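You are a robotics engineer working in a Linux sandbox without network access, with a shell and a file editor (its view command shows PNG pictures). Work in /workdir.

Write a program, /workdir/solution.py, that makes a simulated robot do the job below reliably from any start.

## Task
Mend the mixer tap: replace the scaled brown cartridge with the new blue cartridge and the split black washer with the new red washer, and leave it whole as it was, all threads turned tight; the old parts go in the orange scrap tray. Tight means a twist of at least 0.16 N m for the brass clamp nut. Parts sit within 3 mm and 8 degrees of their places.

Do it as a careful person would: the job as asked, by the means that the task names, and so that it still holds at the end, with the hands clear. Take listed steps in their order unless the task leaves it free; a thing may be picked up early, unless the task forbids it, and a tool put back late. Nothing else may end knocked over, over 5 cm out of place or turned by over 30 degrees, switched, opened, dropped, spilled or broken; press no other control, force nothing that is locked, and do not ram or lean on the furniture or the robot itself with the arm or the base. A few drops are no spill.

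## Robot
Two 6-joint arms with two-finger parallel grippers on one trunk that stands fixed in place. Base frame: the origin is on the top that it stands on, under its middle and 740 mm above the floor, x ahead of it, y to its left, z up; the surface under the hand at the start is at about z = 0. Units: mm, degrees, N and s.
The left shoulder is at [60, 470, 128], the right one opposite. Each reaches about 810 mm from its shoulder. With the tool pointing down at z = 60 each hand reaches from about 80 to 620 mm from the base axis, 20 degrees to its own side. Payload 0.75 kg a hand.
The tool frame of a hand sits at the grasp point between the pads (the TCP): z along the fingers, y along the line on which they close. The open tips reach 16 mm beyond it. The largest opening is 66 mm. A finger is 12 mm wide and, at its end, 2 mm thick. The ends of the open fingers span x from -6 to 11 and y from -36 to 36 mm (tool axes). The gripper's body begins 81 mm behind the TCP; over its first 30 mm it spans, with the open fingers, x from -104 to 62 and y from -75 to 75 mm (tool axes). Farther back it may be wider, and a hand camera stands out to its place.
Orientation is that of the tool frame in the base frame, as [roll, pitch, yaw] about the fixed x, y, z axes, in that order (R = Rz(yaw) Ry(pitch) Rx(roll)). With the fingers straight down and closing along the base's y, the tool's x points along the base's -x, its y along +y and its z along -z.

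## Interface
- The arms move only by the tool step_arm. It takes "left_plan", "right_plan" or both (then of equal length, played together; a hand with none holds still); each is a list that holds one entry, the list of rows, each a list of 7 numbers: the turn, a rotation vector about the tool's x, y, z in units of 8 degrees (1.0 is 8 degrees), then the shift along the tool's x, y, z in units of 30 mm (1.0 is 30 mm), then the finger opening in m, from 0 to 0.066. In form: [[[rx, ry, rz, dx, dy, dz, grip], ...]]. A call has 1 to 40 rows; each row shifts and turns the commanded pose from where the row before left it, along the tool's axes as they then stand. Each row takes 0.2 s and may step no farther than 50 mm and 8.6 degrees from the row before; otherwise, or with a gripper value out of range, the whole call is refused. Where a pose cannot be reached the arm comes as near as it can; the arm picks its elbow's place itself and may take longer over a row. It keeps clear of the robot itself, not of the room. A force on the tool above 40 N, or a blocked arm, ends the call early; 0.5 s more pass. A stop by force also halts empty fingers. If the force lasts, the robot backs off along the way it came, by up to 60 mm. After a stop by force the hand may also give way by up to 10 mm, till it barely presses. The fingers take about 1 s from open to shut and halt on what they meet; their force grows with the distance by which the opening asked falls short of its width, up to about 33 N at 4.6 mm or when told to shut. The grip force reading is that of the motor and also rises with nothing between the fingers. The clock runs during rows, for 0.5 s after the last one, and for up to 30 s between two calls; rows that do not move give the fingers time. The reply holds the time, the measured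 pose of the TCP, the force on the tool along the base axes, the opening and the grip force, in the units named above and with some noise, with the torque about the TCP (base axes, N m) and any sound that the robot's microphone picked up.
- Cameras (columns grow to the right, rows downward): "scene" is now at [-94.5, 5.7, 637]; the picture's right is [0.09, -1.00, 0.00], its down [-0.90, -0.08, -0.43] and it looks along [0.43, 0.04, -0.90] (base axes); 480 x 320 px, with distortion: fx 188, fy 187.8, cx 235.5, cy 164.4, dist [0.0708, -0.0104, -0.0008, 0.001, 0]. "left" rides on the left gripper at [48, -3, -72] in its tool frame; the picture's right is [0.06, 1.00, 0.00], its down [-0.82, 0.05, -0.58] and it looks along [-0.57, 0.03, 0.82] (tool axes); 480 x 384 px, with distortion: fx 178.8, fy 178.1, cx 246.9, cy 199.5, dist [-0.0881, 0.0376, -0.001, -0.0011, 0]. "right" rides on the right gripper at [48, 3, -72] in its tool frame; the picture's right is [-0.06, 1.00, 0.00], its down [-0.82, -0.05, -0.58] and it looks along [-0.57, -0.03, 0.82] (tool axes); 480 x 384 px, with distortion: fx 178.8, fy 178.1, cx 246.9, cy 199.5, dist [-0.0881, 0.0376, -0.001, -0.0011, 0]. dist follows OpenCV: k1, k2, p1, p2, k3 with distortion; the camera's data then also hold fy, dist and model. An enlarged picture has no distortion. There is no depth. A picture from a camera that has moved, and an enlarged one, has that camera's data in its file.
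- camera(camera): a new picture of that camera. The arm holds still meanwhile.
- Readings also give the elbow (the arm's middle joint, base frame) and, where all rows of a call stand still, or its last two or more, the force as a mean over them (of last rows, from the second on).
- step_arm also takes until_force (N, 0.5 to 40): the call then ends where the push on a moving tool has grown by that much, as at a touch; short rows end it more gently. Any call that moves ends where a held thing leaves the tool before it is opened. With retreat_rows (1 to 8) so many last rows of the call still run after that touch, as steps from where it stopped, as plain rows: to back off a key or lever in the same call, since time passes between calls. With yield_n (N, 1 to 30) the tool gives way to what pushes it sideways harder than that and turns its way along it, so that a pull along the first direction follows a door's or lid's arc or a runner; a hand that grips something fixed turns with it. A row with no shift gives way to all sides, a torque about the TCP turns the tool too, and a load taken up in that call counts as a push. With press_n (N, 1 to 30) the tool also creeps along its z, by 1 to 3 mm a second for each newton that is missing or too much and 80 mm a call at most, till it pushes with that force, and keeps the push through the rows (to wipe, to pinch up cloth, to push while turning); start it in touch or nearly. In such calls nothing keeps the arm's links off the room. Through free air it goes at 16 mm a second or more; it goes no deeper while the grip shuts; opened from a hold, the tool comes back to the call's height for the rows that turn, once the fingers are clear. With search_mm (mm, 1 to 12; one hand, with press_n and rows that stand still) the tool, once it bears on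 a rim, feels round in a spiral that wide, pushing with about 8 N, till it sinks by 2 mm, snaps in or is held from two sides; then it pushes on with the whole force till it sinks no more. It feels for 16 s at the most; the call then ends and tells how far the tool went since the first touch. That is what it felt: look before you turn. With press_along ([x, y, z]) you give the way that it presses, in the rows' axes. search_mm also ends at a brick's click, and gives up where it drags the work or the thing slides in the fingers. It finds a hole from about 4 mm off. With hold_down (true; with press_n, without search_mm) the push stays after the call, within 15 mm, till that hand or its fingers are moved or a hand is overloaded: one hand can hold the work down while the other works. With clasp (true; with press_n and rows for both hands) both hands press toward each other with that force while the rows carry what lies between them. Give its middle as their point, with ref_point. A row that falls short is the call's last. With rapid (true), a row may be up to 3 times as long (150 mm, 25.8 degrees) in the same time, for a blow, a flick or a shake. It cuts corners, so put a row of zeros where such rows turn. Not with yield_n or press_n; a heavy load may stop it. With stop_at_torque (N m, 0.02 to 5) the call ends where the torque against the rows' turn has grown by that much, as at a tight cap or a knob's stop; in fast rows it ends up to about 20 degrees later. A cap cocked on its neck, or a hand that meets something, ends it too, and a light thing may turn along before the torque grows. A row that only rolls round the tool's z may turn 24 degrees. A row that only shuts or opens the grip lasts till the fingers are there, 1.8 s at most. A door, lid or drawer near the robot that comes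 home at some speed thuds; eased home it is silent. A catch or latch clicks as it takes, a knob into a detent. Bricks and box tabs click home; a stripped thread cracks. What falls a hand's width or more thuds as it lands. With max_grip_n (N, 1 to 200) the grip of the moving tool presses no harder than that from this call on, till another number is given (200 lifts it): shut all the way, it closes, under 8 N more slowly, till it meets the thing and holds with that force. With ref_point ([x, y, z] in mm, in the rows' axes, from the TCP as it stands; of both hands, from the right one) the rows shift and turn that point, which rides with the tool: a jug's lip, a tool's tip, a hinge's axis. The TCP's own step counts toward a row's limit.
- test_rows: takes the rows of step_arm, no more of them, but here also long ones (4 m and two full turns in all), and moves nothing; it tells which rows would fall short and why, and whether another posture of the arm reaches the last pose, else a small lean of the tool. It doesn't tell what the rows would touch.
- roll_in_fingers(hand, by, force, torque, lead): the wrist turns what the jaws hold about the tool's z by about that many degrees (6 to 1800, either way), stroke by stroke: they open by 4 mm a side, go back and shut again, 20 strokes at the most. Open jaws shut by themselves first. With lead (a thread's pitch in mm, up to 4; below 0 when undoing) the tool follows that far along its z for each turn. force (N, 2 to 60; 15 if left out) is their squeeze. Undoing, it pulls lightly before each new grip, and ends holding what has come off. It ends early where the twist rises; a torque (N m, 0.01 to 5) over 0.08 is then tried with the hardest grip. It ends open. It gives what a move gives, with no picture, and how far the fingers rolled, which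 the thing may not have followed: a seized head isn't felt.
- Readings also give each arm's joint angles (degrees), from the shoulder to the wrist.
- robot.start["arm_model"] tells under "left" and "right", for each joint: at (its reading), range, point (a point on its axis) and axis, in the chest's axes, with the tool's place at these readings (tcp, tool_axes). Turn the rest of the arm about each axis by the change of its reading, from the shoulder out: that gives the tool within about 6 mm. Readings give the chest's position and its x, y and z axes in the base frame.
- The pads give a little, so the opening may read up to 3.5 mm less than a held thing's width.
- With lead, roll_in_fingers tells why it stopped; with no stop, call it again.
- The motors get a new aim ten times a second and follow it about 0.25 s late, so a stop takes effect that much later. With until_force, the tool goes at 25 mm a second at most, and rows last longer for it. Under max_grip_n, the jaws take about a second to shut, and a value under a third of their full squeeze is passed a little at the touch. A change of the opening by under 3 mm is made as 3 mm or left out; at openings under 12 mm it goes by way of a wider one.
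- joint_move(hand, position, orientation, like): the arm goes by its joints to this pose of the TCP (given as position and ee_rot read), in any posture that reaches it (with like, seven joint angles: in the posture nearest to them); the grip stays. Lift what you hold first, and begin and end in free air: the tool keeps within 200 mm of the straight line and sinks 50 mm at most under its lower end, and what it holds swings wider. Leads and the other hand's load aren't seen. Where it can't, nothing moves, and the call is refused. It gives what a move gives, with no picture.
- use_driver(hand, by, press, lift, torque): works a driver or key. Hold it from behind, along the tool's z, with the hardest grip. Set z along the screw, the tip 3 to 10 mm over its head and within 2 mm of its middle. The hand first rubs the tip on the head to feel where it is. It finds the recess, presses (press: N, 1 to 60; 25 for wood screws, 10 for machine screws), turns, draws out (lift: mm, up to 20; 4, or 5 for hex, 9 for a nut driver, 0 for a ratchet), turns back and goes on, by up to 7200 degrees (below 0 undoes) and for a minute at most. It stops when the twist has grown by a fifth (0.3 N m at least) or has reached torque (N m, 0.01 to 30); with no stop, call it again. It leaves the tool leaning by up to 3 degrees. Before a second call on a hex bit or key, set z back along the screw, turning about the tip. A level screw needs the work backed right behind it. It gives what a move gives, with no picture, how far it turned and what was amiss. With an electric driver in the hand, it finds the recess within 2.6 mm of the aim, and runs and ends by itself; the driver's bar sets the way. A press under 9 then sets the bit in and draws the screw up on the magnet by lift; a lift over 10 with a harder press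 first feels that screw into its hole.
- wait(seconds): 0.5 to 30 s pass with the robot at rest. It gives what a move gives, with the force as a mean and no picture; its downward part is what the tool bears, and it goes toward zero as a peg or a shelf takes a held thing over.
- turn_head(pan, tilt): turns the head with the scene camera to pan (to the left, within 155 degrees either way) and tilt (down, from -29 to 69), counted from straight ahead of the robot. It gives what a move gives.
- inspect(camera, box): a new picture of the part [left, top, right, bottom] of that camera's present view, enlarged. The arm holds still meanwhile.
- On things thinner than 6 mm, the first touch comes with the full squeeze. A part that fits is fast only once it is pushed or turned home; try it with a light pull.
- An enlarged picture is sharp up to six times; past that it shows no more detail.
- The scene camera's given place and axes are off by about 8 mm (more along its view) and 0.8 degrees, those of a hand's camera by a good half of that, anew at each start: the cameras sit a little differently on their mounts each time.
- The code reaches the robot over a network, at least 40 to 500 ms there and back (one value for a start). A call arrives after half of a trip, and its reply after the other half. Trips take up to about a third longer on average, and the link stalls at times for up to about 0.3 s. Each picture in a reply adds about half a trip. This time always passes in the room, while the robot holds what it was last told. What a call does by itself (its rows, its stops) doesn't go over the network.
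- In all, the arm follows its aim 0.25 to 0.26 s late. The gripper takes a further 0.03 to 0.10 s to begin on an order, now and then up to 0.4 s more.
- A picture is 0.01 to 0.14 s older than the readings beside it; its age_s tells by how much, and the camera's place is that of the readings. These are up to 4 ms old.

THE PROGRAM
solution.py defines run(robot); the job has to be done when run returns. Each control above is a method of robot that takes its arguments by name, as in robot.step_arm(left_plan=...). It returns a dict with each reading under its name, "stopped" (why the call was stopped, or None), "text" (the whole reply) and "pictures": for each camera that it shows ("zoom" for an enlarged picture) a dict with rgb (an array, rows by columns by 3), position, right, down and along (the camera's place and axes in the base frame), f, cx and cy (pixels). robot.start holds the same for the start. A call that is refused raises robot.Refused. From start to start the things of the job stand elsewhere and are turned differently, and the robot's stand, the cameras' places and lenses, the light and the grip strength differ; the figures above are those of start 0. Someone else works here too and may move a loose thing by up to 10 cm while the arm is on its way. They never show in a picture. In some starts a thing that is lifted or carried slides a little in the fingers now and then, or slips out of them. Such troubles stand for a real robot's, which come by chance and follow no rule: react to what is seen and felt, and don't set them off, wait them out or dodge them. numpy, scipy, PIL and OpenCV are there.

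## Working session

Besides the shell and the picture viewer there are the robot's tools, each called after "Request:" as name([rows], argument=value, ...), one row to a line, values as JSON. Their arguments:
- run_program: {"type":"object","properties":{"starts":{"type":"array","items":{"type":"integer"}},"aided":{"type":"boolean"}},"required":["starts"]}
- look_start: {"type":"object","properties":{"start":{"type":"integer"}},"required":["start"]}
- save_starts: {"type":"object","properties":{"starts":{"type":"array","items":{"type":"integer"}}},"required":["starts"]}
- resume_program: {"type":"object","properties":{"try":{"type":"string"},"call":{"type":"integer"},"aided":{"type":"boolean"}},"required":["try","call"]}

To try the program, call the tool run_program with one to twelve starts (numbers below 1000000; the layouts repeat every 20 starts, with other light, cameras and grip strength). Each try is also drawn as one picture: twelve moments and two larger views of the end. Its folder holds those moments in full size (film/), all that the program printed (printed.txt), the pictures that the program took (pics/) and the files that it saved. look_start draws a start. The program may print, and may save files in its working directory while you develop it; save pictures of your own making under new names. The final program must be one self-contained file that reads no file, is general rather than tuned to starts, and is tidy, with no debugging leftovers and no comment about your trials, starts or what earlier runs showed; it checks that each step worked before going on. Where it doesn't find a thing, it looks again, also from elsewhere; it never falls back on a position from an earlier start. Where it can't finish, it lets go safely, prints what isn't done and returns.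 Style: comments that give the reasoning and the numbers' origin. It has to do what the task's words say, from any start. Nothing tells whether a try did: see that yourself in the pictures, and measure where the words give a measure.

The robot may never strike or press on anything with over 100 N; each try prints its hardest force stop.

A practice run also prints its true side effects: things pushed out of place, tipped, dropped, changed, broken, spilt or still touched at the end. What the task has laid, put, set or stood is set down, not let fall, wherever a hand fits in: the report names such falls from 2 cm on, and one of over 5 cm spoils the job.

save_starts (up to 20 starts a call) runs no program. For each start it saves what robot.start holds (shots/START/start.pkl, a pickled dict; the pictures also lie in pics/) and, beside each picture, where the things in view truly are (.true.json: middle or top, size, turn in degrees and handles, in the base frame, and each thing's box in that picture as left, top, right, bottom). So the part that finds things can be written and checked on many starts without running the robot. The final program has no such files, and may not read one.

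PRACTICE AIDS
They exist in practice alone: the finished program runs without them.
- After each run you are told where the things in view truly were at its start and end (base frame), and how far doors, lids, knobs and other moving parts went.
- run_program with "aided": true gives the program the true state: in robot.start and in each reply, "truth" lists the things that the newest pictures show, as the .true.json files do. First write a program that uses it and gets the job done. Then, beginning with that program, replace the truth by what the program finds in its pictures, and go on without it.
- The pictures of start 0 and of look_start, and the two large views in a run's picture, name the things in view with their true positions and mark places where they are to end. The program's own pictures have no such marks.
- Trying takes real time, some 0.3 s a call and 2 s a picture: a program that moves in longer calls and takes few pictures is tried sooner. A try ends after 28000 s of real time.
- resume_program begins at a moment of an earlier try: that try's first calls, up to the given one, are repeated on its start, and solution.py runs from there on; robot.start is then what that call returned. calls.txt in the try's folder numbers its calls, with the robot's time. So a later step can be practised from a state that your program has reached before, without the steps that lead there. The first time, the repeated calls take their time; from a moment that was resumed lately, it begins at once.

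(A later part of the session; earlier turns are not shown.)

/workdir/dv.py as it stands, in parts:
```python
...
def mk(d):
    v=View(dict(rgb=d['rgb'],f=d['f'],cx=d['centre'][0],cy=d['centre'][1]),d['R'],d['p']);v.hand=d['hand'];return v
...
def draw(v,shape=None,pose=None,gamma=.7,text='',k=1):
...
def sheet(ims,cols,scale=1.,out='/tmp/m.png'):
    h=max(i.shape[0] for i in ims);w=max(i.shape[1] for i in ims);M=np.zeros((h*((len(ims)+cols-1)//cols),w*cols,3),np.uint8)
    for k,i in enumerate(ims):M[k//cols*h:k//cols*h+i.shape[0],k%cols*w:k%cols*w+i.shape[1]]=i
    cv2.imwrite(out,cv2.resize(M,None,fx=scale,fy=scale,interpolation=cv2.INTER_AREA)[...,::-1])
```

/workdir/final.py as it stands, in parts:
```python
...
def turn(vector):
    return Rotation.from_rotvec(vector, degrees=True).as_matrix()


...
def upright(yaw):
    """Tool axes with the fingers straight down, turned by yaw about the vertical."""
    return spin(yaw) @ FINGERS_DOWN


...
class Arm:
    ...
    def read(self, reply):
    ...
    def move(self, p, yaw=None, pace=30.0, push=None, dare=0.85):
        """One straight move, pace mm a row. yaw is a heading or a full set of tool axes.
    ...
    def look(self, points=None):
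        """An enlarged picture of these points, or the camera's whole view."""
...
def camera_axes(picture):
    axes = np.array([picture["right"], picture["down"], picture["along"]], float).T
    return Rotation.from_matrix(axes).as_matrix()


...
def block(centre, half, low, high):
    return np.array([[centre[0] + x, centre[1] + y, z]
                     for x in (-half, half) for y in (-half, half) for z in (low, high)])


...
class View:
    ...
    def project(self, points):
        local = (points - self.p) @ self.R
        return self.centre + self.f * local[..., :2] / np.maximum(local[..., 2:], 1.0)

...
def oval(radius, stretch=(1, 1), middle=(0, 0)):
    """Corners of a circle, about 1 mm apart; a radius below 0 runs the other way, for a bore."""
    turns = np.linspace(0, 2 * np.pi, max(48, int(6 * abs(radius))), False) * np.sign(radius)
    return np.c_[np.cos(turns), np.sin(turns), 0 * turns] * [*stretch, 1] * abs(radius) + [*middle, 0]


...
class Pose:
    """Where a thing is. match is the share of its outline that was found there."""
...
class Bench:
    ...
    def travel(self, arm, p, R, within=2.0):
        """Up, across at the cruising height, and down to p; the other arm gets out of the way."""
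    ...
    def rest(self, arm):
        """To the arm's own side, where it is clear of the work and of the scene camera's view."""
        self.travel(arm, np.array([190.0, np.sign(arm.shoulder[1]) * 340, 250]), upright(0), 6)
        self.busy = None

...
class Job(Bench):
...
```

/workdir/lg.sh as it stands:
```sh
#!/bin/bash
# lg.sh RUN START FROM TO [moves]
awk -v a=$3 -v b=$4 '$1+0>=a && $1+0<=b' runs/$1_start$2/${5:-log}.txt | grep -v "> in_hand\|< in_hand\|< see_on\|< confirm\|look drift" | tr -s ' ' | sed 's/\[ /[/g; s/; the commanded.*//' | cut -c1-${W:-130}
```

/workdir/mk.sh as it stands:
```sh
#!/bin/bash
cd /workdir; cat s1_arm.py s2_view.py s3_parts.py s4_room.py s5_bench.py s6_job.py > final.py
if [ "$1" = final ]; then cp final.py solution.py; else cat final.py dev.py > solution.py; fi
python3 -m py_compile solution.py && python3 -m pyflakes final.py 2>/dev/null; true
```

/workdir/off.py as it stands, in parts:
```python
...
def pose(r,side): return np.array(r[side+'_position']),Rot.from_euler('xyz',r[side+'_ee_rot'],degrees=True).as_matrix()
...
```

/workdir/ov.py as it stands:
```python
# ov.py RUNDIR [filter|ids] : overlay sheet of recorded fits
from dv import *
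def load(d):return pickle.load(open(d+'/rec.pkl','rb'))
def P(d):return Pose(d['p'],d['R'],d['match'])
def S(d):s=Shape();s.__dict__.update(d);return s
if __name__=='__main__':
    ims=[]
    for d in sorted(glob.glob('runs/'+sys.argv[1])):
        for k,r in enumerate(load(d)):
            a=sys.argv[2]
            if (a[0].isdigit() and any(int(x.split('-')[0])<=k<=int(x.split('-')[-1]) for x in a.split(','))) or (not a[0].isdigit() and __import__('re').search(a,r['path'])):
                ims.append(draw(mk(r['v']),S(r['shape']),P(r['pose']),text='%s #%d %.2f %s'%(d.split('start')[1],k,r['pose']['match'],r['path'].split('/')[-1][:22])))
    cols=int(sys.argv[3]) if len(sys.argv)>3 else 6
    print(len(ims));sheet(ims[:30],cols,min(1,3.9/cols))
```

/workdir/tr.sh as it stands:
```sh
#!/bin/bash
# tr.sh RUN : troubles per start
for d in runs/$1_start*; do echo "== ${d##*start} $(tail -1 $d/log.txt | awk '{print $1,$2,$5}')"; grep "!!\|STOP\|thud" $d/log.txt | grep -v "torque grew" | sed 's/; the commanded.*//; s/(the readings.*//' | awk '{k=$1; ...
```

```bash
cd /workdir && ./tr.sh 031; ./tr.sh 030; ls runs/031_start12 runs/031_start12/film; cat runs/031_start12/printed.txt | head
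```

```text
== 10 239 384 252
 201 327 STOP stopped in row 1 (left hand): the force on the tool passed its limit at 40 N 
 201 327 !! pull_off Trouble the left arm was stopped on its way
 229 369 !! pull_off Trouble the fingers did not close on the old cartridge
 239 384 !! pull_off Trouble the fingers did not close on the old cartridge
== 11 682 821 580
 374 462 !! slide_on Trouble the new cartridge does not go on
== 12 299 417 285
 290 408 !! pick Trouble there is no room to take the new washer
 295 413 !! pick Trouble there is no room to take the new washer
 299 417 !! pick Trouble there is no room to take the new washer
== 13 310 426 290
 236 326 STOP stopped in row 10 (right hand): the held thing left the tool
 236 326 !! pull_off Lost the old cartridge slipped out of the fingers
 306 422 !! pick Trouble there is no room to take the old cartridge
 310 426 !! pick Trouble there is no room to take the old cartridge
== 14 550 901 597
== 15 579 750 515
== 16 606 783 571
 352 475 !! pick Trouble the new washer has gone from under the hand
== 17 497 595 421
== 6 476 595 430
== 7 810 1227 747
 137 240 STOP stopped in row 6 (right hand): the force on the tool passed its limit at 49 N 
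 137 240 !! unscrew Lost the nut slipped out of the fingers
 499 764 !! locate Trouble the new cartridge is not in sight
 810 1227 !! fit_nut Trouble the nut is not home
== 8 587 756 509
 508 646 STOP stopped in row 2 (right hand): the force on the tool passed its limit at 48 N 
 508 646 !! pick Trouble the right arm was stopped on its way
 529 678 !! pick Trouble the fingers did not close on the handle
== 9 583 804 554
== 1 565 817 P[324.8
 180 276 !! pick Trouble the old washer has gone from under the hand
== 2   
 194 324 !! pick Trouble the old washer has gone from under the hand
 339 544 !! in_hand Trouble it is not clear how the new cartridge lies in the fingers
 340 544 !! in_hand Trouble it is not clear how the new cartridge lies in the fingers
 341 544 !! in_hand Trouble it is not clear how the new cartridge lies in the fingers
== 4 646 765 P[331.6
 406 485 !! slide_on Trouble the new washer does not go on
 411 493 STOP stopped in row 6 (left hand): the held thing left the tool
 411 493 !! put Lost the new washer slipped out of the fingers
== 5 551 704 P[327.2
 297 394 !! pick Trouble the new washer has gone from under the hand
runs/031_start12:
calls.txt
film
film.png
log.txt
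moves.txt
pics
printed.txt
rec.pkl
solution.py

runs/031_start12/film:
00_0s.png
01_18s.png
02_45s.png
03_67s.png
04_89s.png
05_113s.png
06_137s.png
07_175s.png
08_222s.png
09_276s.png
10_343s.png
11_417s.png
EXC <run_path>.Trouble: there is no room to take the new washer
```

```bash
cd /workdir && ./lg.sh 031 12 275 300; ls shots/12 shots/12/pics; python3 - <<'E'
from ov import *
r=load('runs/031_start12')
ims=[draw(mk(x['v']),S(x['shape']),P(x['pose']),text=x['path'][-30:]) for x in r[-3:]]
s=pickle.load(open('shots/12/start.pkl','rb'))
im=s['pictures']['scene']['rgb']; print(s['pictures']['scene']['position'])
ims.append(cv2.resize(im[100:260,140:340],None,fx=2.4,fy=2.4,interpolation=cv2.INTER_CUBIC))
sheet(ims,2)
E
```

```text
 275 385 shut r 28.5 at [239.6 -6.6 140.4] yaw 2
 276 387 push 6 to [238.9 -6.8 129.7] err [0.8 0.2 1.0] F [5.3 13.2 6.2] op 28.5
 277 389 push 6 to [238.9 -6.8 120.7] err [0.7 -0.3 0.6] F [2.0 3.6 12.4] op 28.5
 278 390 push 10 to [238.9 -6.8 120.7] err [0.7 0.5 0.5] F [-3.3 -10.5 12.5] op 28.8
 279 391 push 15 to [238.9 -6.8 120.7] err [0.6 0.1 0.5] F [6.2 12.4 14.2] op 28.8
 281 395 > see_on_tap r 66 148
 284 397 T new blue cartridge [228.0, 0.0, 107.0] y -90.0 t 0 [66.0, 148.0]
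 284 397 fit#49 s0.81 P[236.2 -7.3 65.0] y-179 t0.4 m0.87 d [0.2 -0.7 -0.8] rot [-0.4 0.1 -1.0]
 284 397 > fit_washer
 284 397 > fetch r new washer
 285 399 > locate l new washer
 285 399 > confirm l new washer P[83.8 -39.6 0.0] y0 t0.0 m573.35
 290 408 fit#50 s1.00 P[78.6 -27.2 2.2] y0 t0.1 m1.00 d [-5.1 12.4 2.2] rot [-0.0 -0.1 0.0]
 290 408 > pick l new washer
 290 408 !! pick Trouble there is no room to take the new washer
 290 408 !! fetch Trouble there is no room to take the new washer
 290 408 !! fit_washer Trouble there is no room to take the new washer
 290 408 > recover
 292 410 > fit_washer
 292 410 > fetch r new washer
 293 412 > locate l new washer
 293 412 > confirm l new washer P[78.6 -27.2 2.2] y0 t0.1 m1.00
 295 413 fit#51 s1.00 P[78.4 -27.8 2.8] y0 t0.2 m1.00 d [-0.3 -0.6 0.6] rot [-0.0 -0.1 -0.0]
 295 413 > pick l new washer
 295 413 !! pick Trouble there is no room to take the new washer
 295 413 !! fetch Trouble there is no room to take the new washer
 295 413 !! fit_washer Trouble there is no room to take the new washer
 295 413 > recover
 297 415 > fit_washer
 297 415 > fetch r new washer
 298 417 > locate l new washer
 298 417 > confirm l new washer P[78.4 -27.8 2.8] y0 t0.2 m1.00
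 299 417 fit#52 s1.00 P[78.3 -27.9 2.4] y0 t0.3 m1.00 d [-0.1 -0.1 -0.4] rot [-0.0 -0.1 0.0]
 299 417 > pick l new washer
 299 417 !! pick Trouble there is no room to take the new washer
 299 417 !! fetch Trouble there is no room to take the new washer
 299 417 !! fit_washer Trouble there is no room to take the new washer
 299 417 Traceback Traceback (most recent call last):
 299 417 END real 285
shots/12:
pics
start.pkl

shots/12/pics:
000_left.json
000_left.png
000_left.true.json
000_right.json
000_right.png
000_right.true.json
000_scene.json
000_scene.png
000_scene.true.json
[-89.00   8.00 642.10]
```

View /tmp/m.png

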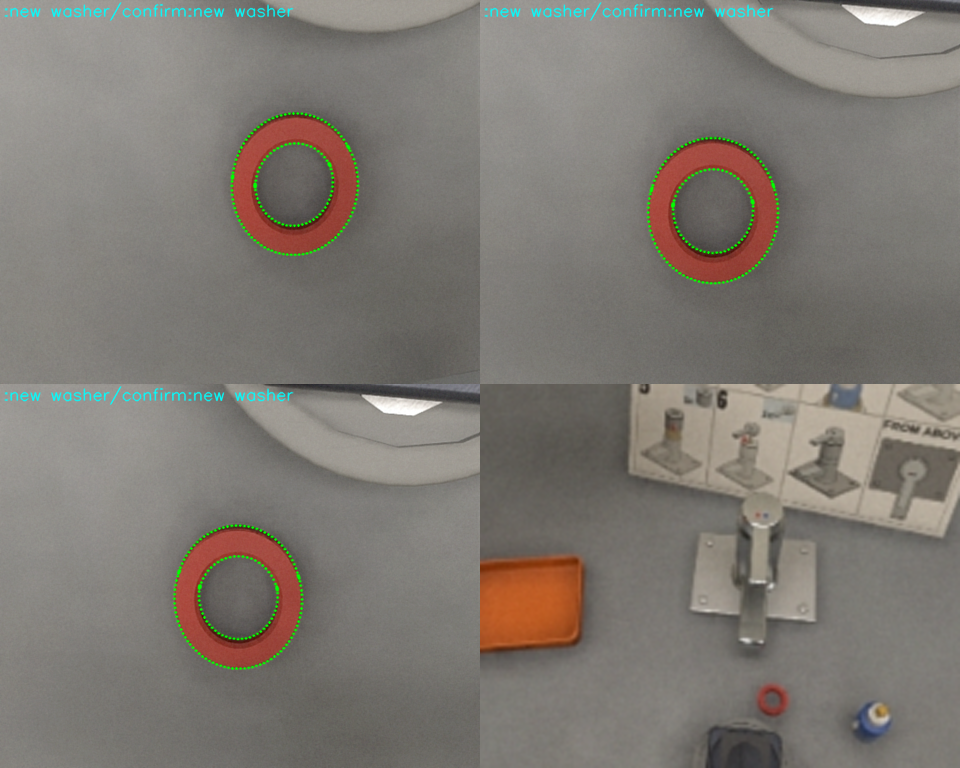

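View /workdir/runs/031_start12/film/11_417s.png

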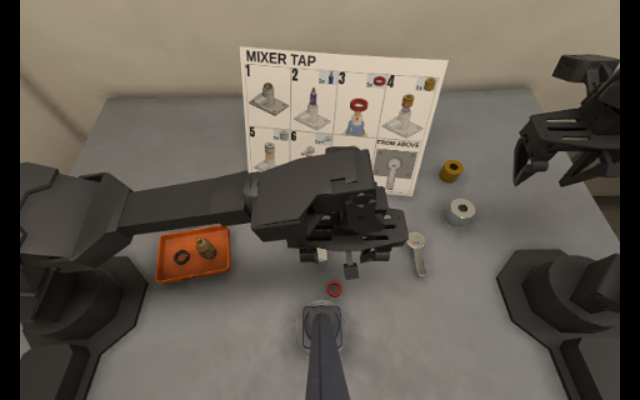

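```bash
cd /workdir && ls runs/031_start12/pics | head -30; python3 - <<'E'
from ov import *
ims=[]
for n in (12,0,7,10):
    s=pickle.load(open(f'shots/{n}/start.pkl','rb'));p=s['pictures']['scene']
    R=camera_axes(p);c=np.array(p['position'])
    K=np.array([[p['f'],0,p['cx']],[0,p.get('fy',p['f']),p['cy']],[0,0,1]])
    def pr(X):return cv2.projectPoints((np.array(X,float)-c)@R,np.zeros(3),np.zeros(3),K,np.array(p['dist'],float))[0][:,0]
    k=3
    im=cv2.resize(p['rgb'],None,fx=k,fy=k,interpolation=cv2.INTER_CUBIC)
    im=np.uint8((im/255)**.6*255)
    pts=[oval(48),[[20-0.33*z,y,z] for z in range(0,500,20) for y in(-20,20)]]
    for X in pts:
        for u in pr(X):cv2.circle(im,tuple(int(v) for v in (u+.5)*k),1,(0,255,0),-1)
    ims.append(im[170*k:,170*k:320*k]);print(c,s['chest position'],s['arm_model']['left']['point'][1])
sheet(ims,4)
E
```

```text
000_left.json
000_left.png
000_right.json
000_right.png
000_scene.json
000_scene.png
005_scene.json
005_scene.png
006_zoom.json
006_zoom.png
008_zoom.json
008_zoom.png
010_zoom.json
010_zoom.png
013_zoom.json
013_zoom.png
016_zoom.json
016_zoom.png
019_zoom.json
019_zoom.png
022_zoom.json
022_zoom.png
027_zoom.json
027_zoom.png
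029_zoom.json
029_zoom.png
032_zoom.json
032_zoom.png
035_zoom.json
035_zoom.png
[-89.00   8.00 642.10] [-0.1, -0.1, 128.0] [60.0, 470.0, 0.0]
[-94.50   5.70 637.00] [0.1, -0.1, 127.9] [60.0, 470.0, 0.0]
[-95.80  -3.90 635.80] [0.0, -0.2, 128.0] [60.0, 470.0, 0.0]
[-85.90   2.60 644.70] [0.0, 0.1, 127.9] [60.0, 470.0, 0.0]
```

View /tmp/m.png

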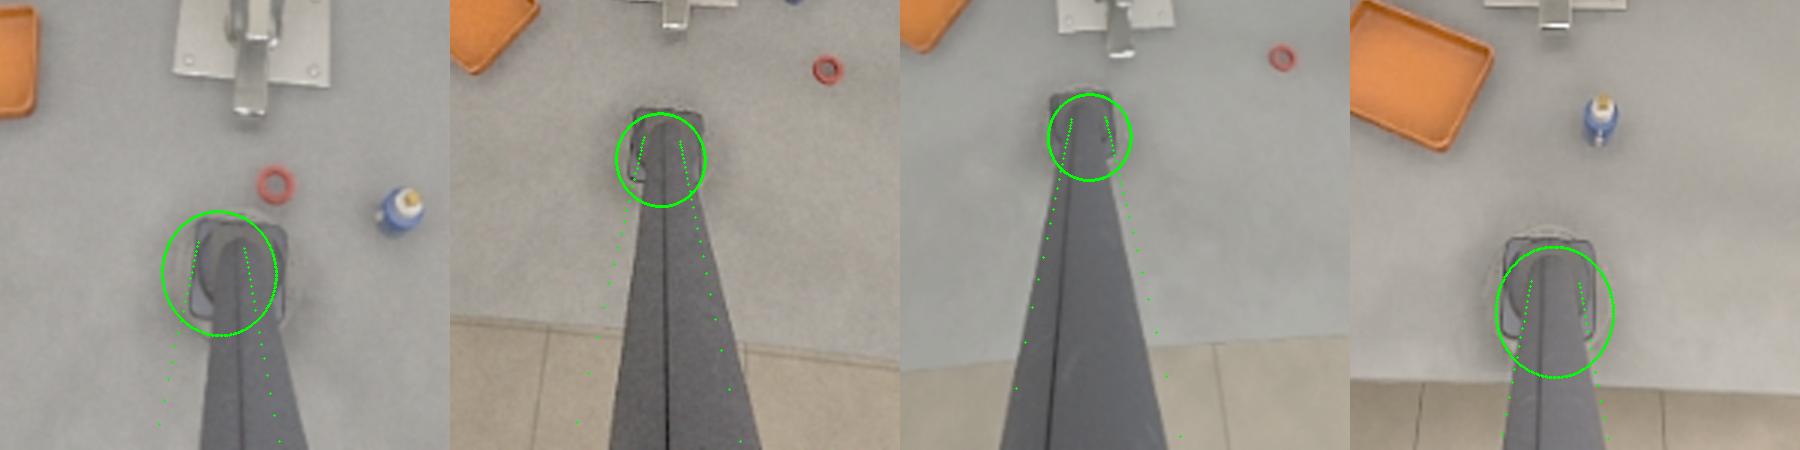

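```bash
cd /workdir && cat > body.py <<'E'

def run(robot):
    import pickle
    b=Job(robot);arm=b.arms[0];out=[]
    for a in b.arms:b.rest(a)
    for p,yaw,pitch in (((20,-200,205),90,-35),((140,-150,205),135,-20),((200,-30,260),180,-10)):
        R=upright(yaw)@turn([0,pitch,0])
        b.travel(arm,np.array(p,float),R)
        v=arm.look();out.append(dict(rgb=v.rgb.astype(np.uint8),f=v.f,centre=v.centre,R=v.R,p=v.p,hand=v.hand))
    pickle.dump(out,open('post.pkl','wb'))
E
./mk.sh final; cat final.py body.py > solution.py
```

```text
(no output)
```

Request:
run_program(starts=[12], aided=true)

```text
start 12: the program ran to its end; ended at 16 s after 11 calls; force stops 0; side effects: none; picture: runs/033_start12/film.png
truly, at the start (base frame, mm): new blue cartridge middle [61.0, -126.0, 41.0], turned -164.0 degrees; new red washer middle [80.0, -29.0, 4.0], turned 107.0 degrees; chrome shroud middle [230.0, 0.0, 108.0], turned -90.0 degrees; mixer handle middle [199.0, 0.0, 145.0], turned -90.0 degrees; scrap tray top [162.0, 278.0, 4.0], turned -80.0 degrees; leaflet middle [433.0, -40.0, 133.0], turned -99.0 degrees; orange scrap tray middle [162.0, 278.0, 13.0], turned -80.0 degrees
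truly, at the end (base frame, mm): new blue cartridge middle [61.0, -126.0, 41.0], turned -164.0 degrees; new red washer middle [80.0, -29.0, 4.0], turned 107.0 degrees; chrome shroud middle [230.0, 0.0, 108.0], turned -90.0 degrees; mixer handle middle [199.0, 0.0, 145.0], turned -90.0 degrees; scrap tray top [162.0, 278.0, 4.0], turned -80.0 degrees; orange scrap tray middle [162.0, 278.0, 13.0], turned -80.0 degrees; leaflet middle [433.0, -40.0, 133.0], turned -99.0 degrees
```

```bash
cd /workdir && python3 - <<'E'
from ov import *
ims=[]
for d in pickle.load(open('runs/033_start12/post.pkl','rb')):
    v=mk(d);im=draw(v,k=1.5,gamma=.55)
    pts=[oval(48),[[0,0,z] for z in range(0,400,10)],[[x,0,z] for z in range(0,400,50) for x in range(-100,101,50)]]
    for X in pts:
        for u in v.project(np.array(X,float)):cv2.circle(im,tuple(int(x) for x in np.clip((u+.5)*1.5,-99,9999)),1,(0,255,0),-1)
    ims.append(im)
sheet(ims,3,.9)
E
```

```text
(no output)
```

View /tmp/m.png

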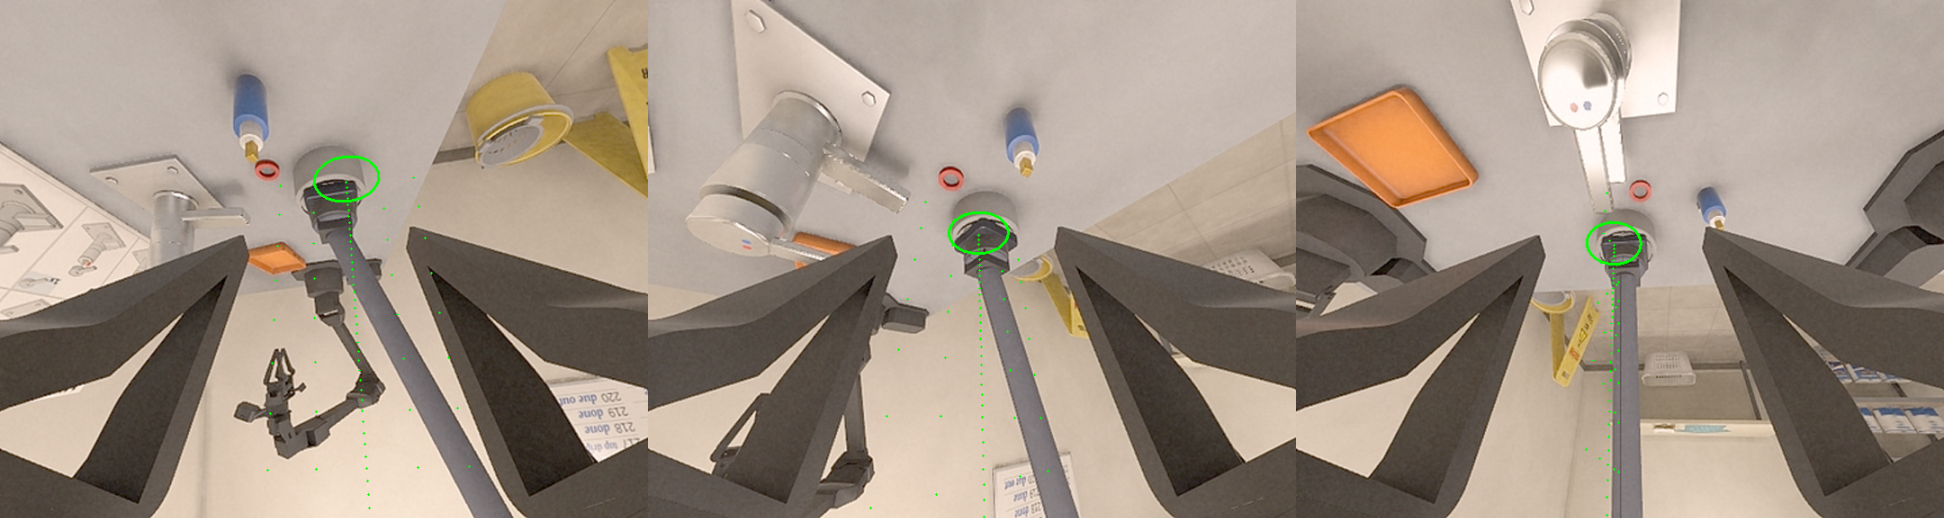

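```bash
cd /workdir && cat > body.py <<'E'

def run(robot):
    import pickle
    b=Job(robot);arm=b.arms[0];other=b.arms[1];out=[]
    for a in b.arms:b.rest(a)
    b.travel(arm,np.array([200.,-170,330]),upright(0))
    b.busy=None
    def mv(a,p,R):
        r=robot.joint_move(hand=a.side,position=[float(x) for x in p],orientation=[float(x) for x in Rotation.from_matrix(R).as_euler('xyz',degrees=True)]);a.read(r);a.aim=a.q.copy()
    # left hand looks along -y, level
    mv(other,[200,90,430],np.array([[0,0,1.],[-1,0,0],[0,-1,0]]).T@turn([0,20,0]))
    def shot():
        v=other.look(arm.pose(block((0,0),130,-240,30)));out.append(dict(rgb=v.rgb.astype(np.uint8),f=v.f,centre=v.centre,R=v.R,p=v.p,hand=v.hand,p2=arm.p,R2=arm.R))
    for yaw in (0,90,180):
        arm.move(np.array([200.,-200,300]),upright(yaw));shot()
    mv(arm,[200,-90,430],np.array([[0,0,1.],[1,0,0],[0,1,0]]).T);shot()
    pickle.dump(out,open('post.pkl','wb'))
E
cat final.py body.py > solution.py
```

```text
(no output)
```

Request:
run_program(starts=[12], aided=true)

```text
start 12: the program crashed; ended at 7 s after 5 calls; force stops 0; side effects: none; picture: runs/034_start12/film.png
truly, at the start (base frame, mm): new blue cartridge middle [61.0, -126.0, 41.0], turned -164.0 degrees; new red washer middle [80.0, -29.0, 4.0], turned 107.0 degrees; chrome shroud middle [230.0, 0.0, 108.0], turned -90.0 degrees; mixer handle middle [199.0, 0.0, 145.0], turned -90.0 degrees; scrap tray top [162.0, 278.0, 4.0], turned -80.0 degrees; leaflet middle [433.0, -40.0, 133.0], turned -99.0 degrees; orange scrap tray middle [162.0, 278.0, 13.0], turned -80.0 degrees
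truly, at the end (base frame, mm): new blue cartridge middle [61.0, -126.0, 41.0], turned -164.0 degrees; new red washer middle [80.0, -29.0, 4.0], turned 107.0 degrees; chrome shroud middle [230.0, 0.0, 108.0], turned -90.0 degrees; mixer handle middle [199.0, 0.0, 145.0], turned -90.0 degrees; scrap tray top [162.0, 278.0, 4.0], turned -80.0 degrees; orange scrap tray middle [162.0, 278.0, 13.0], turned -80.0 degrees; leaflet middle [433.0, -40.0, 133.0], turned -99.0 degrees
Traceback (most recent call last):
  File "solution.py", line 1383, in run
    mv(other,[200,90,430],np.array([[0,0,1.],[-1,0,0],[0,-1,0]]).T@turn([0,20,0]))
    ~~^^^^^^^^^^^^^^^^^^^^^^^^^^^^^^^^^^^^^^^^^^^^^^^^^^^^^^^^^^^^^^^^^^^^^^^^^^^^
  File "solution.py", line 1381, in mv
    r=robot.joint_move(hand=a.side,position=[float(x) for x in p],orientation=[float(x) for x in Rotation.from_matrix(R).as_euler('xyz',degrees=True)]);a.read(r);a.aim=a.q.copy()
Refused: it found no way there; nothing moved
```

```bash
cd /workdir && python3 - <<'E'
from ov import *
ims=[]
for i,d in enumerate(pickle.load(open('runs/034_start12/post.pkl','rb'))):
    v=mk(d);im=draw(v,k=2,gamma=.45);H=Pose(d['p2'],d['R2'])
    if i in(0,2):G=[[0,y,z] for y in range(-100,101,25) for z in range(-225,26,25)]
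    if i in(0,2):G=[[x,0,z] for x in range(-125,101,25) for z in range(-225,26,25)]
    if i==1:G=[[0,y,z] for y in range(-100,101,25) for z in range(-225,26,25)]
    if i==3:G=[[x,y,-95] for y in range(-100,101,25) for x in range(-125,101,25)]
    for g,u in zip(G,v.project(H(G))):cv2.circle(im,tuple(int(x) for x in np.clip((u+.5)*2,-99,9999)),2,(255,0,0) if all(abs(c)%100==0 or c==-95 for c in g) else (0,255,0),-1)
    ims.append(im)
sheet(ims,2,.9)
E
```

```text
Traceback (most recent call last):
  File "<stdin>", line 3, in <module>
FileNotFoundError: [Errno 2] No such file or directory: 'runs/034_start12/post.pkl'
```

View /tmp/m.png

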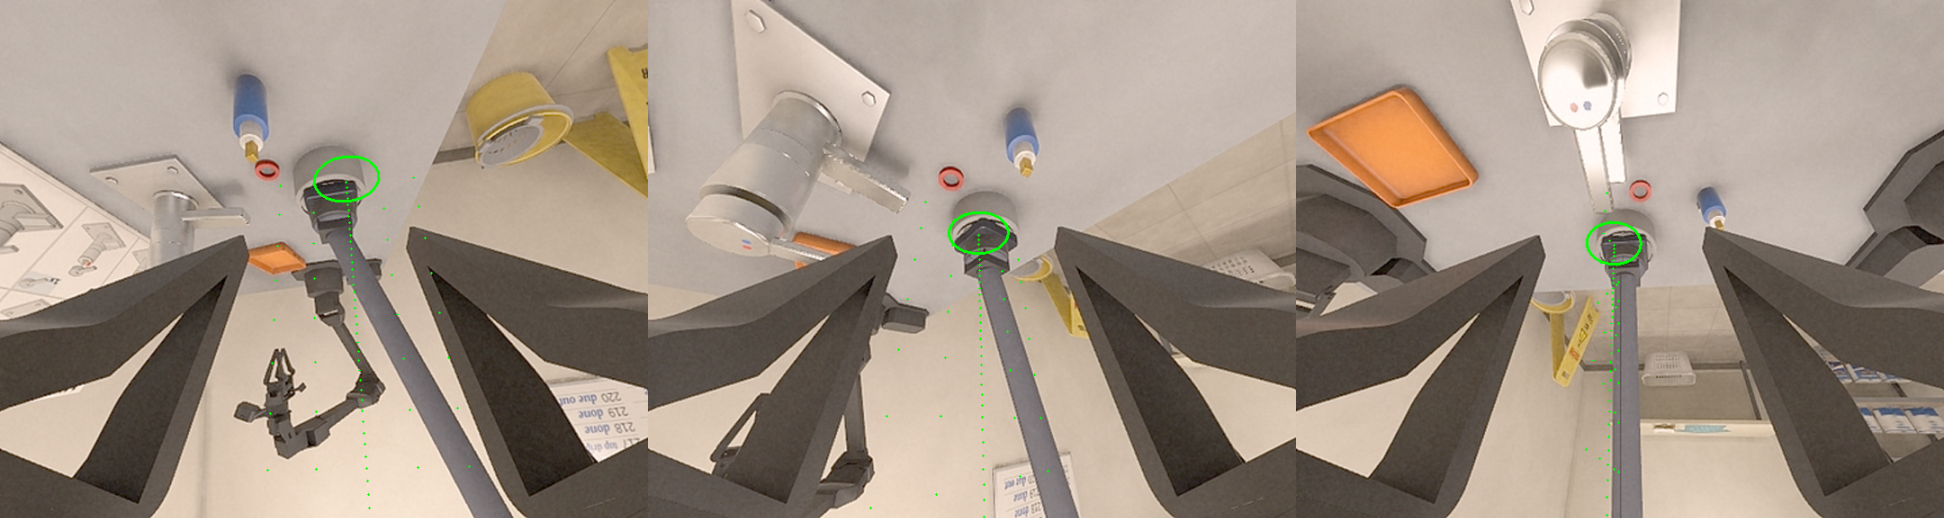

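```bash
cd /workdir && cat > body.py <<'E'

def run(robot):
    import pickle
    b=Job(robot);arm=b.arms[0];other=b.arms[1];out=[]
    for a in b.arms:b.rest(a)
    b.travel(arm,np.array([200.,-200,280]),upright(0))
    other.move(np.array([200.,150,330]),upright(-90))
    other.move(np.array([200.,70,330]),upright(-90)@turn([0,-50,0]))
    def shot():
        v=other.look(arm.pose(block((0,0),130,-240,30)));out.append(dict(rgb=v.rgb.astype(np.uint8),f=v.f,centre=v.centre,R=v.R,p=v.p,hand=v.hand,p2=arm.p,R2=arm.R))
    for yaw in (0,90,180):
        arm.move(np.array([200.,-200,280]),upright(yaw));shot()
    arm.move(np.array([200.,-200,300]),upright(90))
    arm.move(np.array([200.,-100,380]),upright(90)@turn([0,-80,0]));shot()
    pickle.dump(out,open('post.pkl','wb'))
E
cat final.py body.py > solution.py
```

```text
(no output)
```

Request:
run_program(starts=[12], aided=true)

```text
start 12: the program ran to its end; ended at 27 s after 16 calls; force stops 0; side effects: none; picture: runs/035_start12/film.png
truly, at the start (base frame, mm): new blue cartridge middle [61.0, -126.0, 41.0], turned -164.0 degrees; new red washer middle [80.0, -29.0, 4.0], turned 107.0 degrees; chrome shroud middle [230.0, 0.0, 108.0], turned -90.0 degrees; mixer handle middle [199.0, 0.0, 145.0], turned -90.0 degrees; scrap tray top [162.0, 278.0, 4.0], turned -80.0 degrees; leaflet middle [433.0, -40.0, 133.0], turned -99.0 degrees; orange scrap tray middle [162.0, 278.0, 13.0], turned -80.0 degrees
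truly, at the end (base frame, mm): new blue cartridge middle [61.0, -126.0, 41.0], turned -164.0 degrees; new red washer middle [80.0, -29.0, 4.0], turned 107.0 degrees; chrome shroud middle [230.0, 0.0, 108.0], turned -90.0 degrees; mixer handle middle [199.0, 0.0, 145.0], turned -90.0 degrees; scrap tray top [162.0, 278.0, 4.0], turned -80.0 degrees; leaflet middle [433.0, -40.0, 133.0], turned -99.0 degrees; orange scrap tray middle [162.0, 278.0, 13.0], turned -80.0 degrees
```

```bash
cd /workdir && cat > /tmp/h.py <<'E'
import sys;sys.path.insert(0,'/workdir')
from ov import *
ims=[]
for i,d in enumerate(pickle.load(open('runs/035_start12/post.pkl','rb'))):
    v=mk(d);im=draw(v,k=2,gamma=.45);H=Pose(d['p2'],d['R2'])
    if i in(0,2):G=[[x,0,z] for x in range(-125,101,25) for z in range(-225,26,25)]
    if i==1:G=[[0,y,z] for y in range(-100,101,25) for z in range(-225,26,25)]
    if i==3:G=[[x,y,-95] for y in range(-100,101,25) for x in range(-125,101,25)]
    for g,u in zip(G,v.project(H(G))):cv2.circle(im,tuple(int(x) for x in np.clip((u+.5)*2,-99,9999)),2,(255,0,0) if all(abs(c)%100==0 or c==-95 for c in g) else (0,255,0),-1)
    ims.append(im)
sheet(ims,2,.9)
E
python3 /tmp/h.py
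```

```text
(no output)
```

View /tmp/m.png

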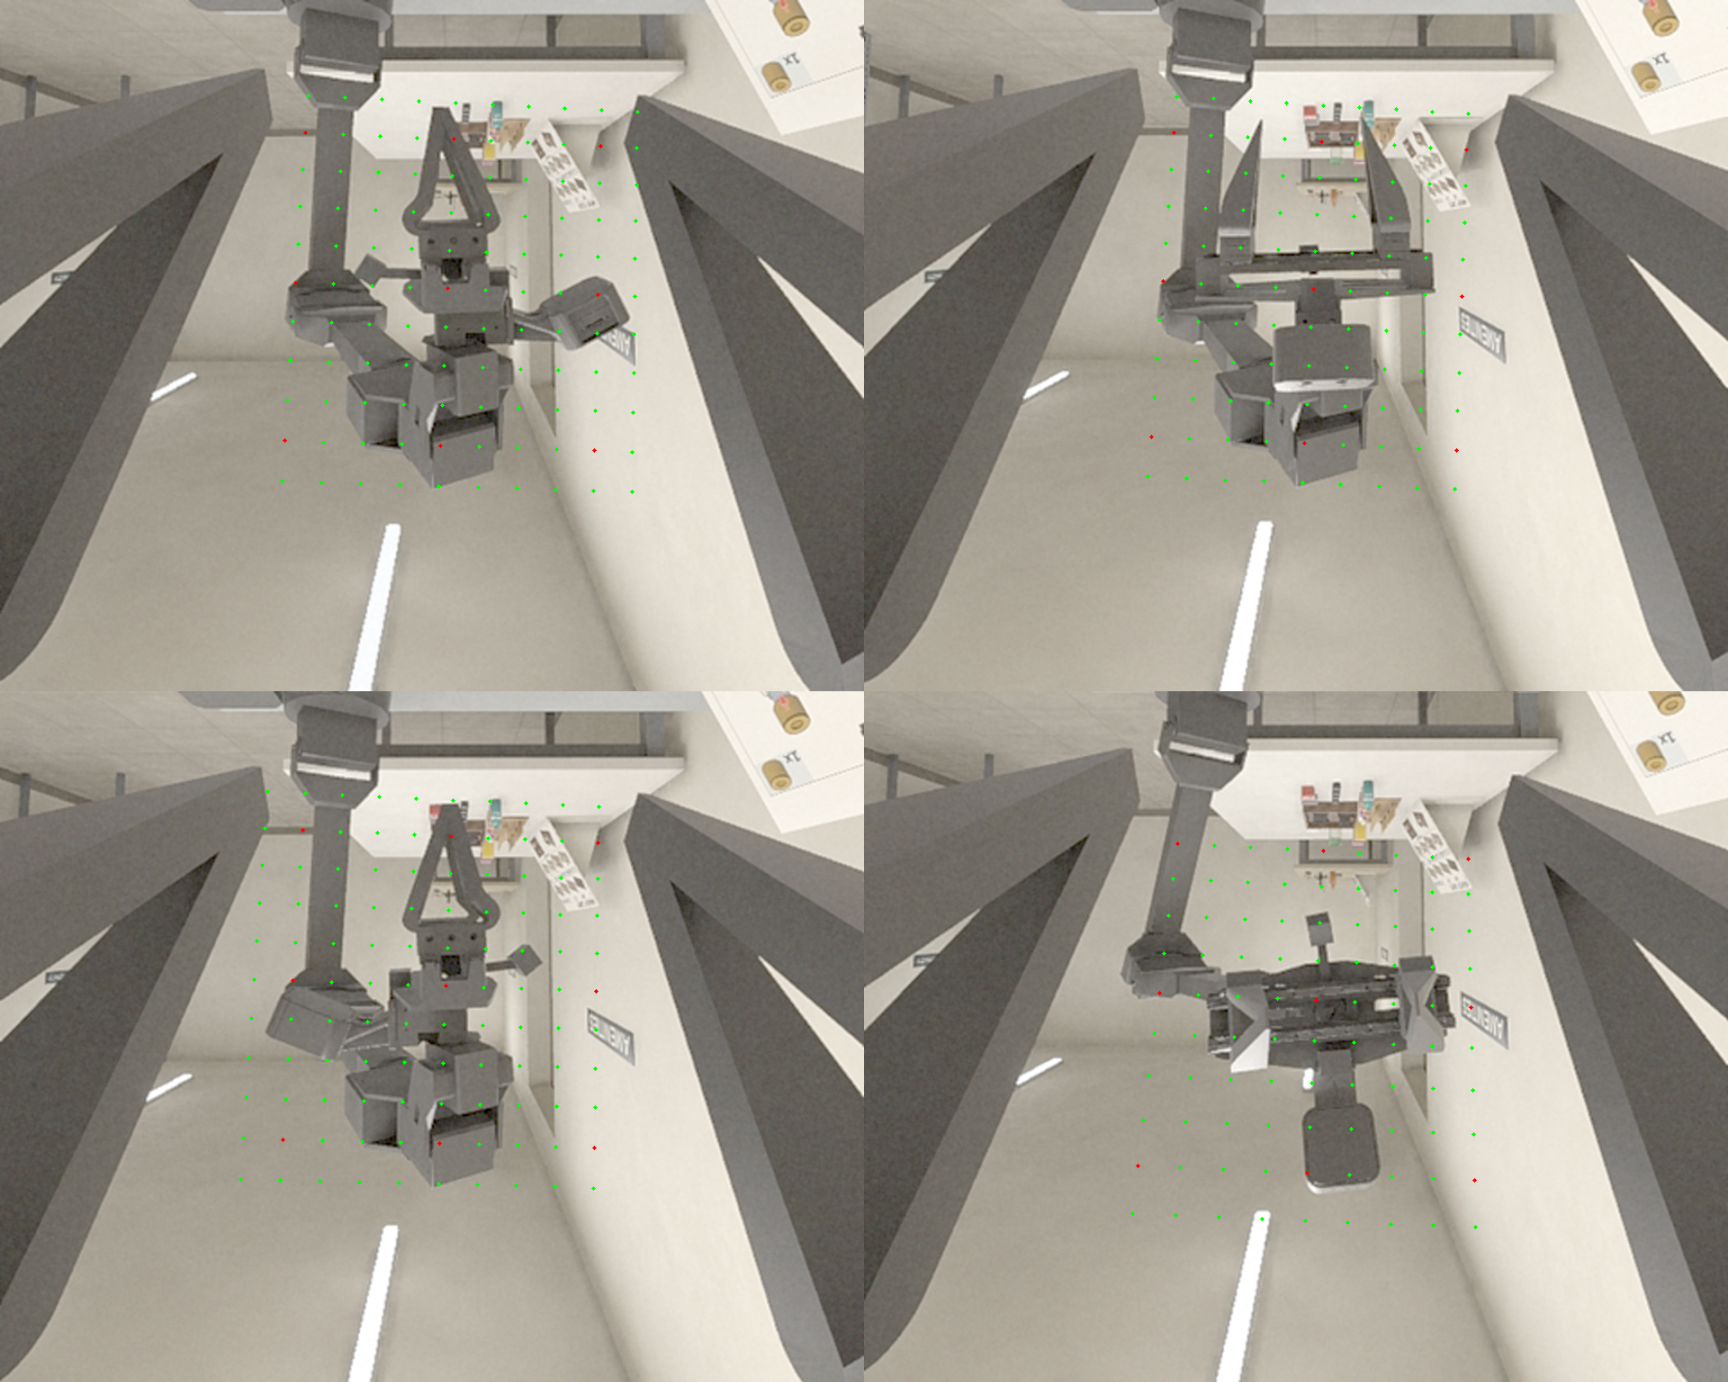

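```bash
cd /workdir && ./lg.sh 031 10 190 240; ./lg.sh 031 10 196 203 moves; echo; ./lg.sh 031 7 118 160; python3 - <<'E'
import pickle
s=pickle.load(open('shots/12/start.pkl','rb'));print(s['arm_model']['right']['range'],s['arm_model']['left']['range'],s['arm_model']['right']['axis'],s['arm_model']['left']['axis'])
E
```

```text
 197 322 shut l 28.7 at [334.3 -1.9 115.0] yaw 0
 198 322 fit#22 s0.95 P[330.1 -1.7 63.6] y179 t0.7 m0.71 d [0.2 0.3 1.0] rot [0.7 0.1 0.0]
 201 327 STOP stopped in row 1 (left hand): the force on the tool passed its limit at 40 N (the readings are from after the stop)
 201 327 !! pull_off Trouble the left arm was stopped on its way
 201 327 !! scrap Trouble the left arm was stopped on its way
 201 327 > recover
 202 329 shut l 28.6 at [333.8 -1.1 147.6] yaw 0
 202 329 > stand_by l (l)
 202 329 > put l P[350.0 240.0 0.0] y179 t0.0 m0.00
 203 329 T scaled brown cartridge [328.0, 1.0, 140.0] y -90.0 t 1 [98.0, 181.0]
 203 329 fit#23 s0.71 P[328.3 0.0 95.4] y179 t1.4 m0.83 d [-0.3 -0.3 -0.9] rot [-0.9 0.0 0.1]
 206 333 T scaled brown cartridge [349.0, 241.0, 198.0] y -90.0 t 2 [156.0, 240.0]
 206 333 fit#24 s0.83 P[353.0 240.9 155.9] y180 t2.2 m0.82 d [1.6 0.6 0.3] rot [0.4 -1.6 0.0]
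 210 340 push 0 to [354.9 239.9 57.4] err [-0.7 0.0 -0.8] F [1.2 -1.0 4.6] op 28.6
 211 341 push 0 to [354.9 239.9 55.4] err [-1.1 1.2 -0.9] F [-5.3 2.2 0.6] op 28.6
 212 342 push 0 to [354.9 239.9 53.4] err [0.7 -0.3 1.1] F [-0.7 0.7 2.8] op 28.6
 213 344 push 0 to [354.9 239.9 51.4] err [-0.7 -0.4 -0.1] F [1.4 -0.4 3.1] op 28.6
 214 345 push 0 to [354.9 239.9 49.4] err [-0.9 -0.2 1.0] F [1.0 -1.9 9.1] op 28.6
 215 346 push 0 to [354.9 239.9 47.4] err [0.1 -0.6 3.1] F [0.2 -1.3 13.3] op 28.6
 218 351 > scrap old cartridge -1
 218 351 > see_on_tap l 66 148
 224 360 fit#25 s0.17 P[326.5 -2.5 61.7] y179 t0.0 m0.15 d [-3.7 -0.7 -0.0] rot [-0.0 0.0 -0.1]
 224 360 > pull_off l old cartridge P[326.5 -2.5 61.7] y179 t0.0 m0.15
 228 367 shut l 0.0 at [330.2 -3.2 115.5] yaw 0
 229 369 !! pull_off Trouble the fingers did not close on the old cartridge
 229 369 !! scrap Trouble the fingers did not close on the old cartridge
 229 369 > recover
 231 372 > scrap old cartridge -1
 231 372 > see_on_tap l 66 148
 234 375 fit#26 s0.15 P[327.3 -1.5 61.9] y179 t0.0 m0.16 d [-2.9 0.3 0.1] rot [-0.0 0.0 0.1]
 234 375 > pull_off l old cartridge P[327.3 -1.5 61.9] y179 t0.0 m0.16
 238 382 shut l 0.0 at [330.6 -1.3 112.8] yaw 0
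 239 384 !! pull_off Trouble the fingers did not close on the old cartridge
 239 384 !! scrap Trouble the fingers did not close on the old cartridge
 239 384 Traceback Traceback (most recent call last):
 239 384 END real 252
196 l to [333.9 -2.3 114.6] d [0.6 -1.1 -0.0] err [0.8 -0.5 0.3] rot [-0.1 -0.1 -0.0] push None F [-1.5 0.7 -0.1] lag [-0.07 0.47 
197 l fingers 0 drift [-0.4 0.9 0.1]
199 l to [334.6 -2.0 154.6] d [0.0 0.0 39.6] err [-1.2 -0.0 -15.0] rot [1.4 0.9 -0.1] push None F [-13.3 24.5 -21.8] lag [-0.01 0.
200 l to [334.6 -2.0 156.6] d [1.2 0.0 17.0] err [-1.4 -0.1 -14.0] rot [1.4 0.9 -0.1] push None F [12.3 -21.6 -16.8] lag [-0.20 -0
202 l fingers 0 drift [0.0 0.0 -0.2]

 120 197 shut r 42.8 at [182.2 -51.1 113.2] yaw -56
 121 201 roll -270 twist -0.11 p [180.5 -50.6 113.9] F [0.9 5.1 1.2] q5 -135.3 aim -135.7 op 42.8
 124 208 shut r 42.6 at [181.4 -49.7 114.3] yaw -56
 125 212 roll -270 twist -0.03 p [181.2 -49.7 115.2] F [-1.7 -4.3 -0.1] q5 -134.9 aim -135.1 op 42.6
 130 223 shut r 42.8 at [181.3 -49.5 113.7] yaw -56
 131 226 roll -270 twist 0.03 p [182.0 -49.6 113.8] F [-0.8 -1.2 0.2] q5 -136.1 aim -136.0 op 42.8
 132 229 push 0 to [182.0 -49.6 123.8] err [-0.4 -1.5 -4.1] F [0.5 0.7 -7.6] op 42.8
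 136 238 shut r 42.8 at [182.2 -51.2 113.1] yaw -56
 137 240 STOP stopped in row 6 (right hand): the force on the tool passed its limit at 49 N (the readings are from after the stop)
 137 240 !! unscrew Lost the nut slipped out of the fingers
 137 240 !! pull_off Lost the nut slipped out of the fingers
 137 240 !! park Lost the nut slipped out of the fingers
 137 240 > recover
 139 245 > park nut
 139 245 > see_on_tap r 88.50 148
 144 251 T brass clamp nut [180.0, -50.0, 112.0] y 136.0 t 0 [93.0, 132.0]
 144 251 T scaled brown cartridge [179.0, -50.0, 107.0] y -90.0 t 0 [66.0, 148.0]
 144 251 T split black washer [180.0, -50.0, 120.0] y -90.0 t 0 [116.0, 124.0]
 144 251 fit#13 s0.72 P[180.6 -50.2 93.0] y-179 t0.3 m0.77 d [0.3 -0.3 4.1] rot [-0.1 -0.3 -0.0]
 144 251 > pull_off r nut P[180.4 -50.1 93.0] y-179 t0.0 m0.77
 147 256 > unscrew r P[180.4 -50.1 93.0] y-179 t0.0 m0.00
 152 264 shut r 43.9 at [181.9 -50.5 117.7] yaw -57
 153 267 roll -270 twist -0.06 p [180.9 -50.3 118.2] F [-0.2 -2.5 -0.6] q5 -134.2 aim -134.5 op 43.9
 156 275 shut r 43.9 at [181.7 -50.4 119.3] yaw -57
 157 278 roll -270 twist 0.02 p [181.4 -50.0 119.9] F [0.2 1.0 -0.3] q5 -134.9 aim -135.1 op 43.9
[[-175.0, 175.0], [-104.0, 70.0], [0.0, 0.0], [2.0, 178.0], [-175.0, 175.0], [-105.0, 126.0], [-175.0, 175.0]] [[-175.0, 175.0], [-104.0, 70.0], [0.0, 0.0], [2.0, 178.0], [-175.0, 175.0], [-105.0, 126.0], [-175.0, 175.0]] [[0.0, 0.0, 1.0], [-0.0003, 1.0, 0.0], [0.0, 0.0, 0.0], [-0.0003, 1.0, 0.0], [0.9496, 0.0003, 0.3134], [0.0003, 1.0, -0.0019], [-0.0119, -0.0019, -0.9999]] [[0.0, 0.0, -1.0], [0.7619, 0.6477, 0.0], [0.0, 0.0, 0.0], [0.7619, 0.6477, 0.0], [-0.627, 0.7374, -0.2512], [0.762, 0.6476, -0.0008], [0.0089, -0.0094, 0.9999]]
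```

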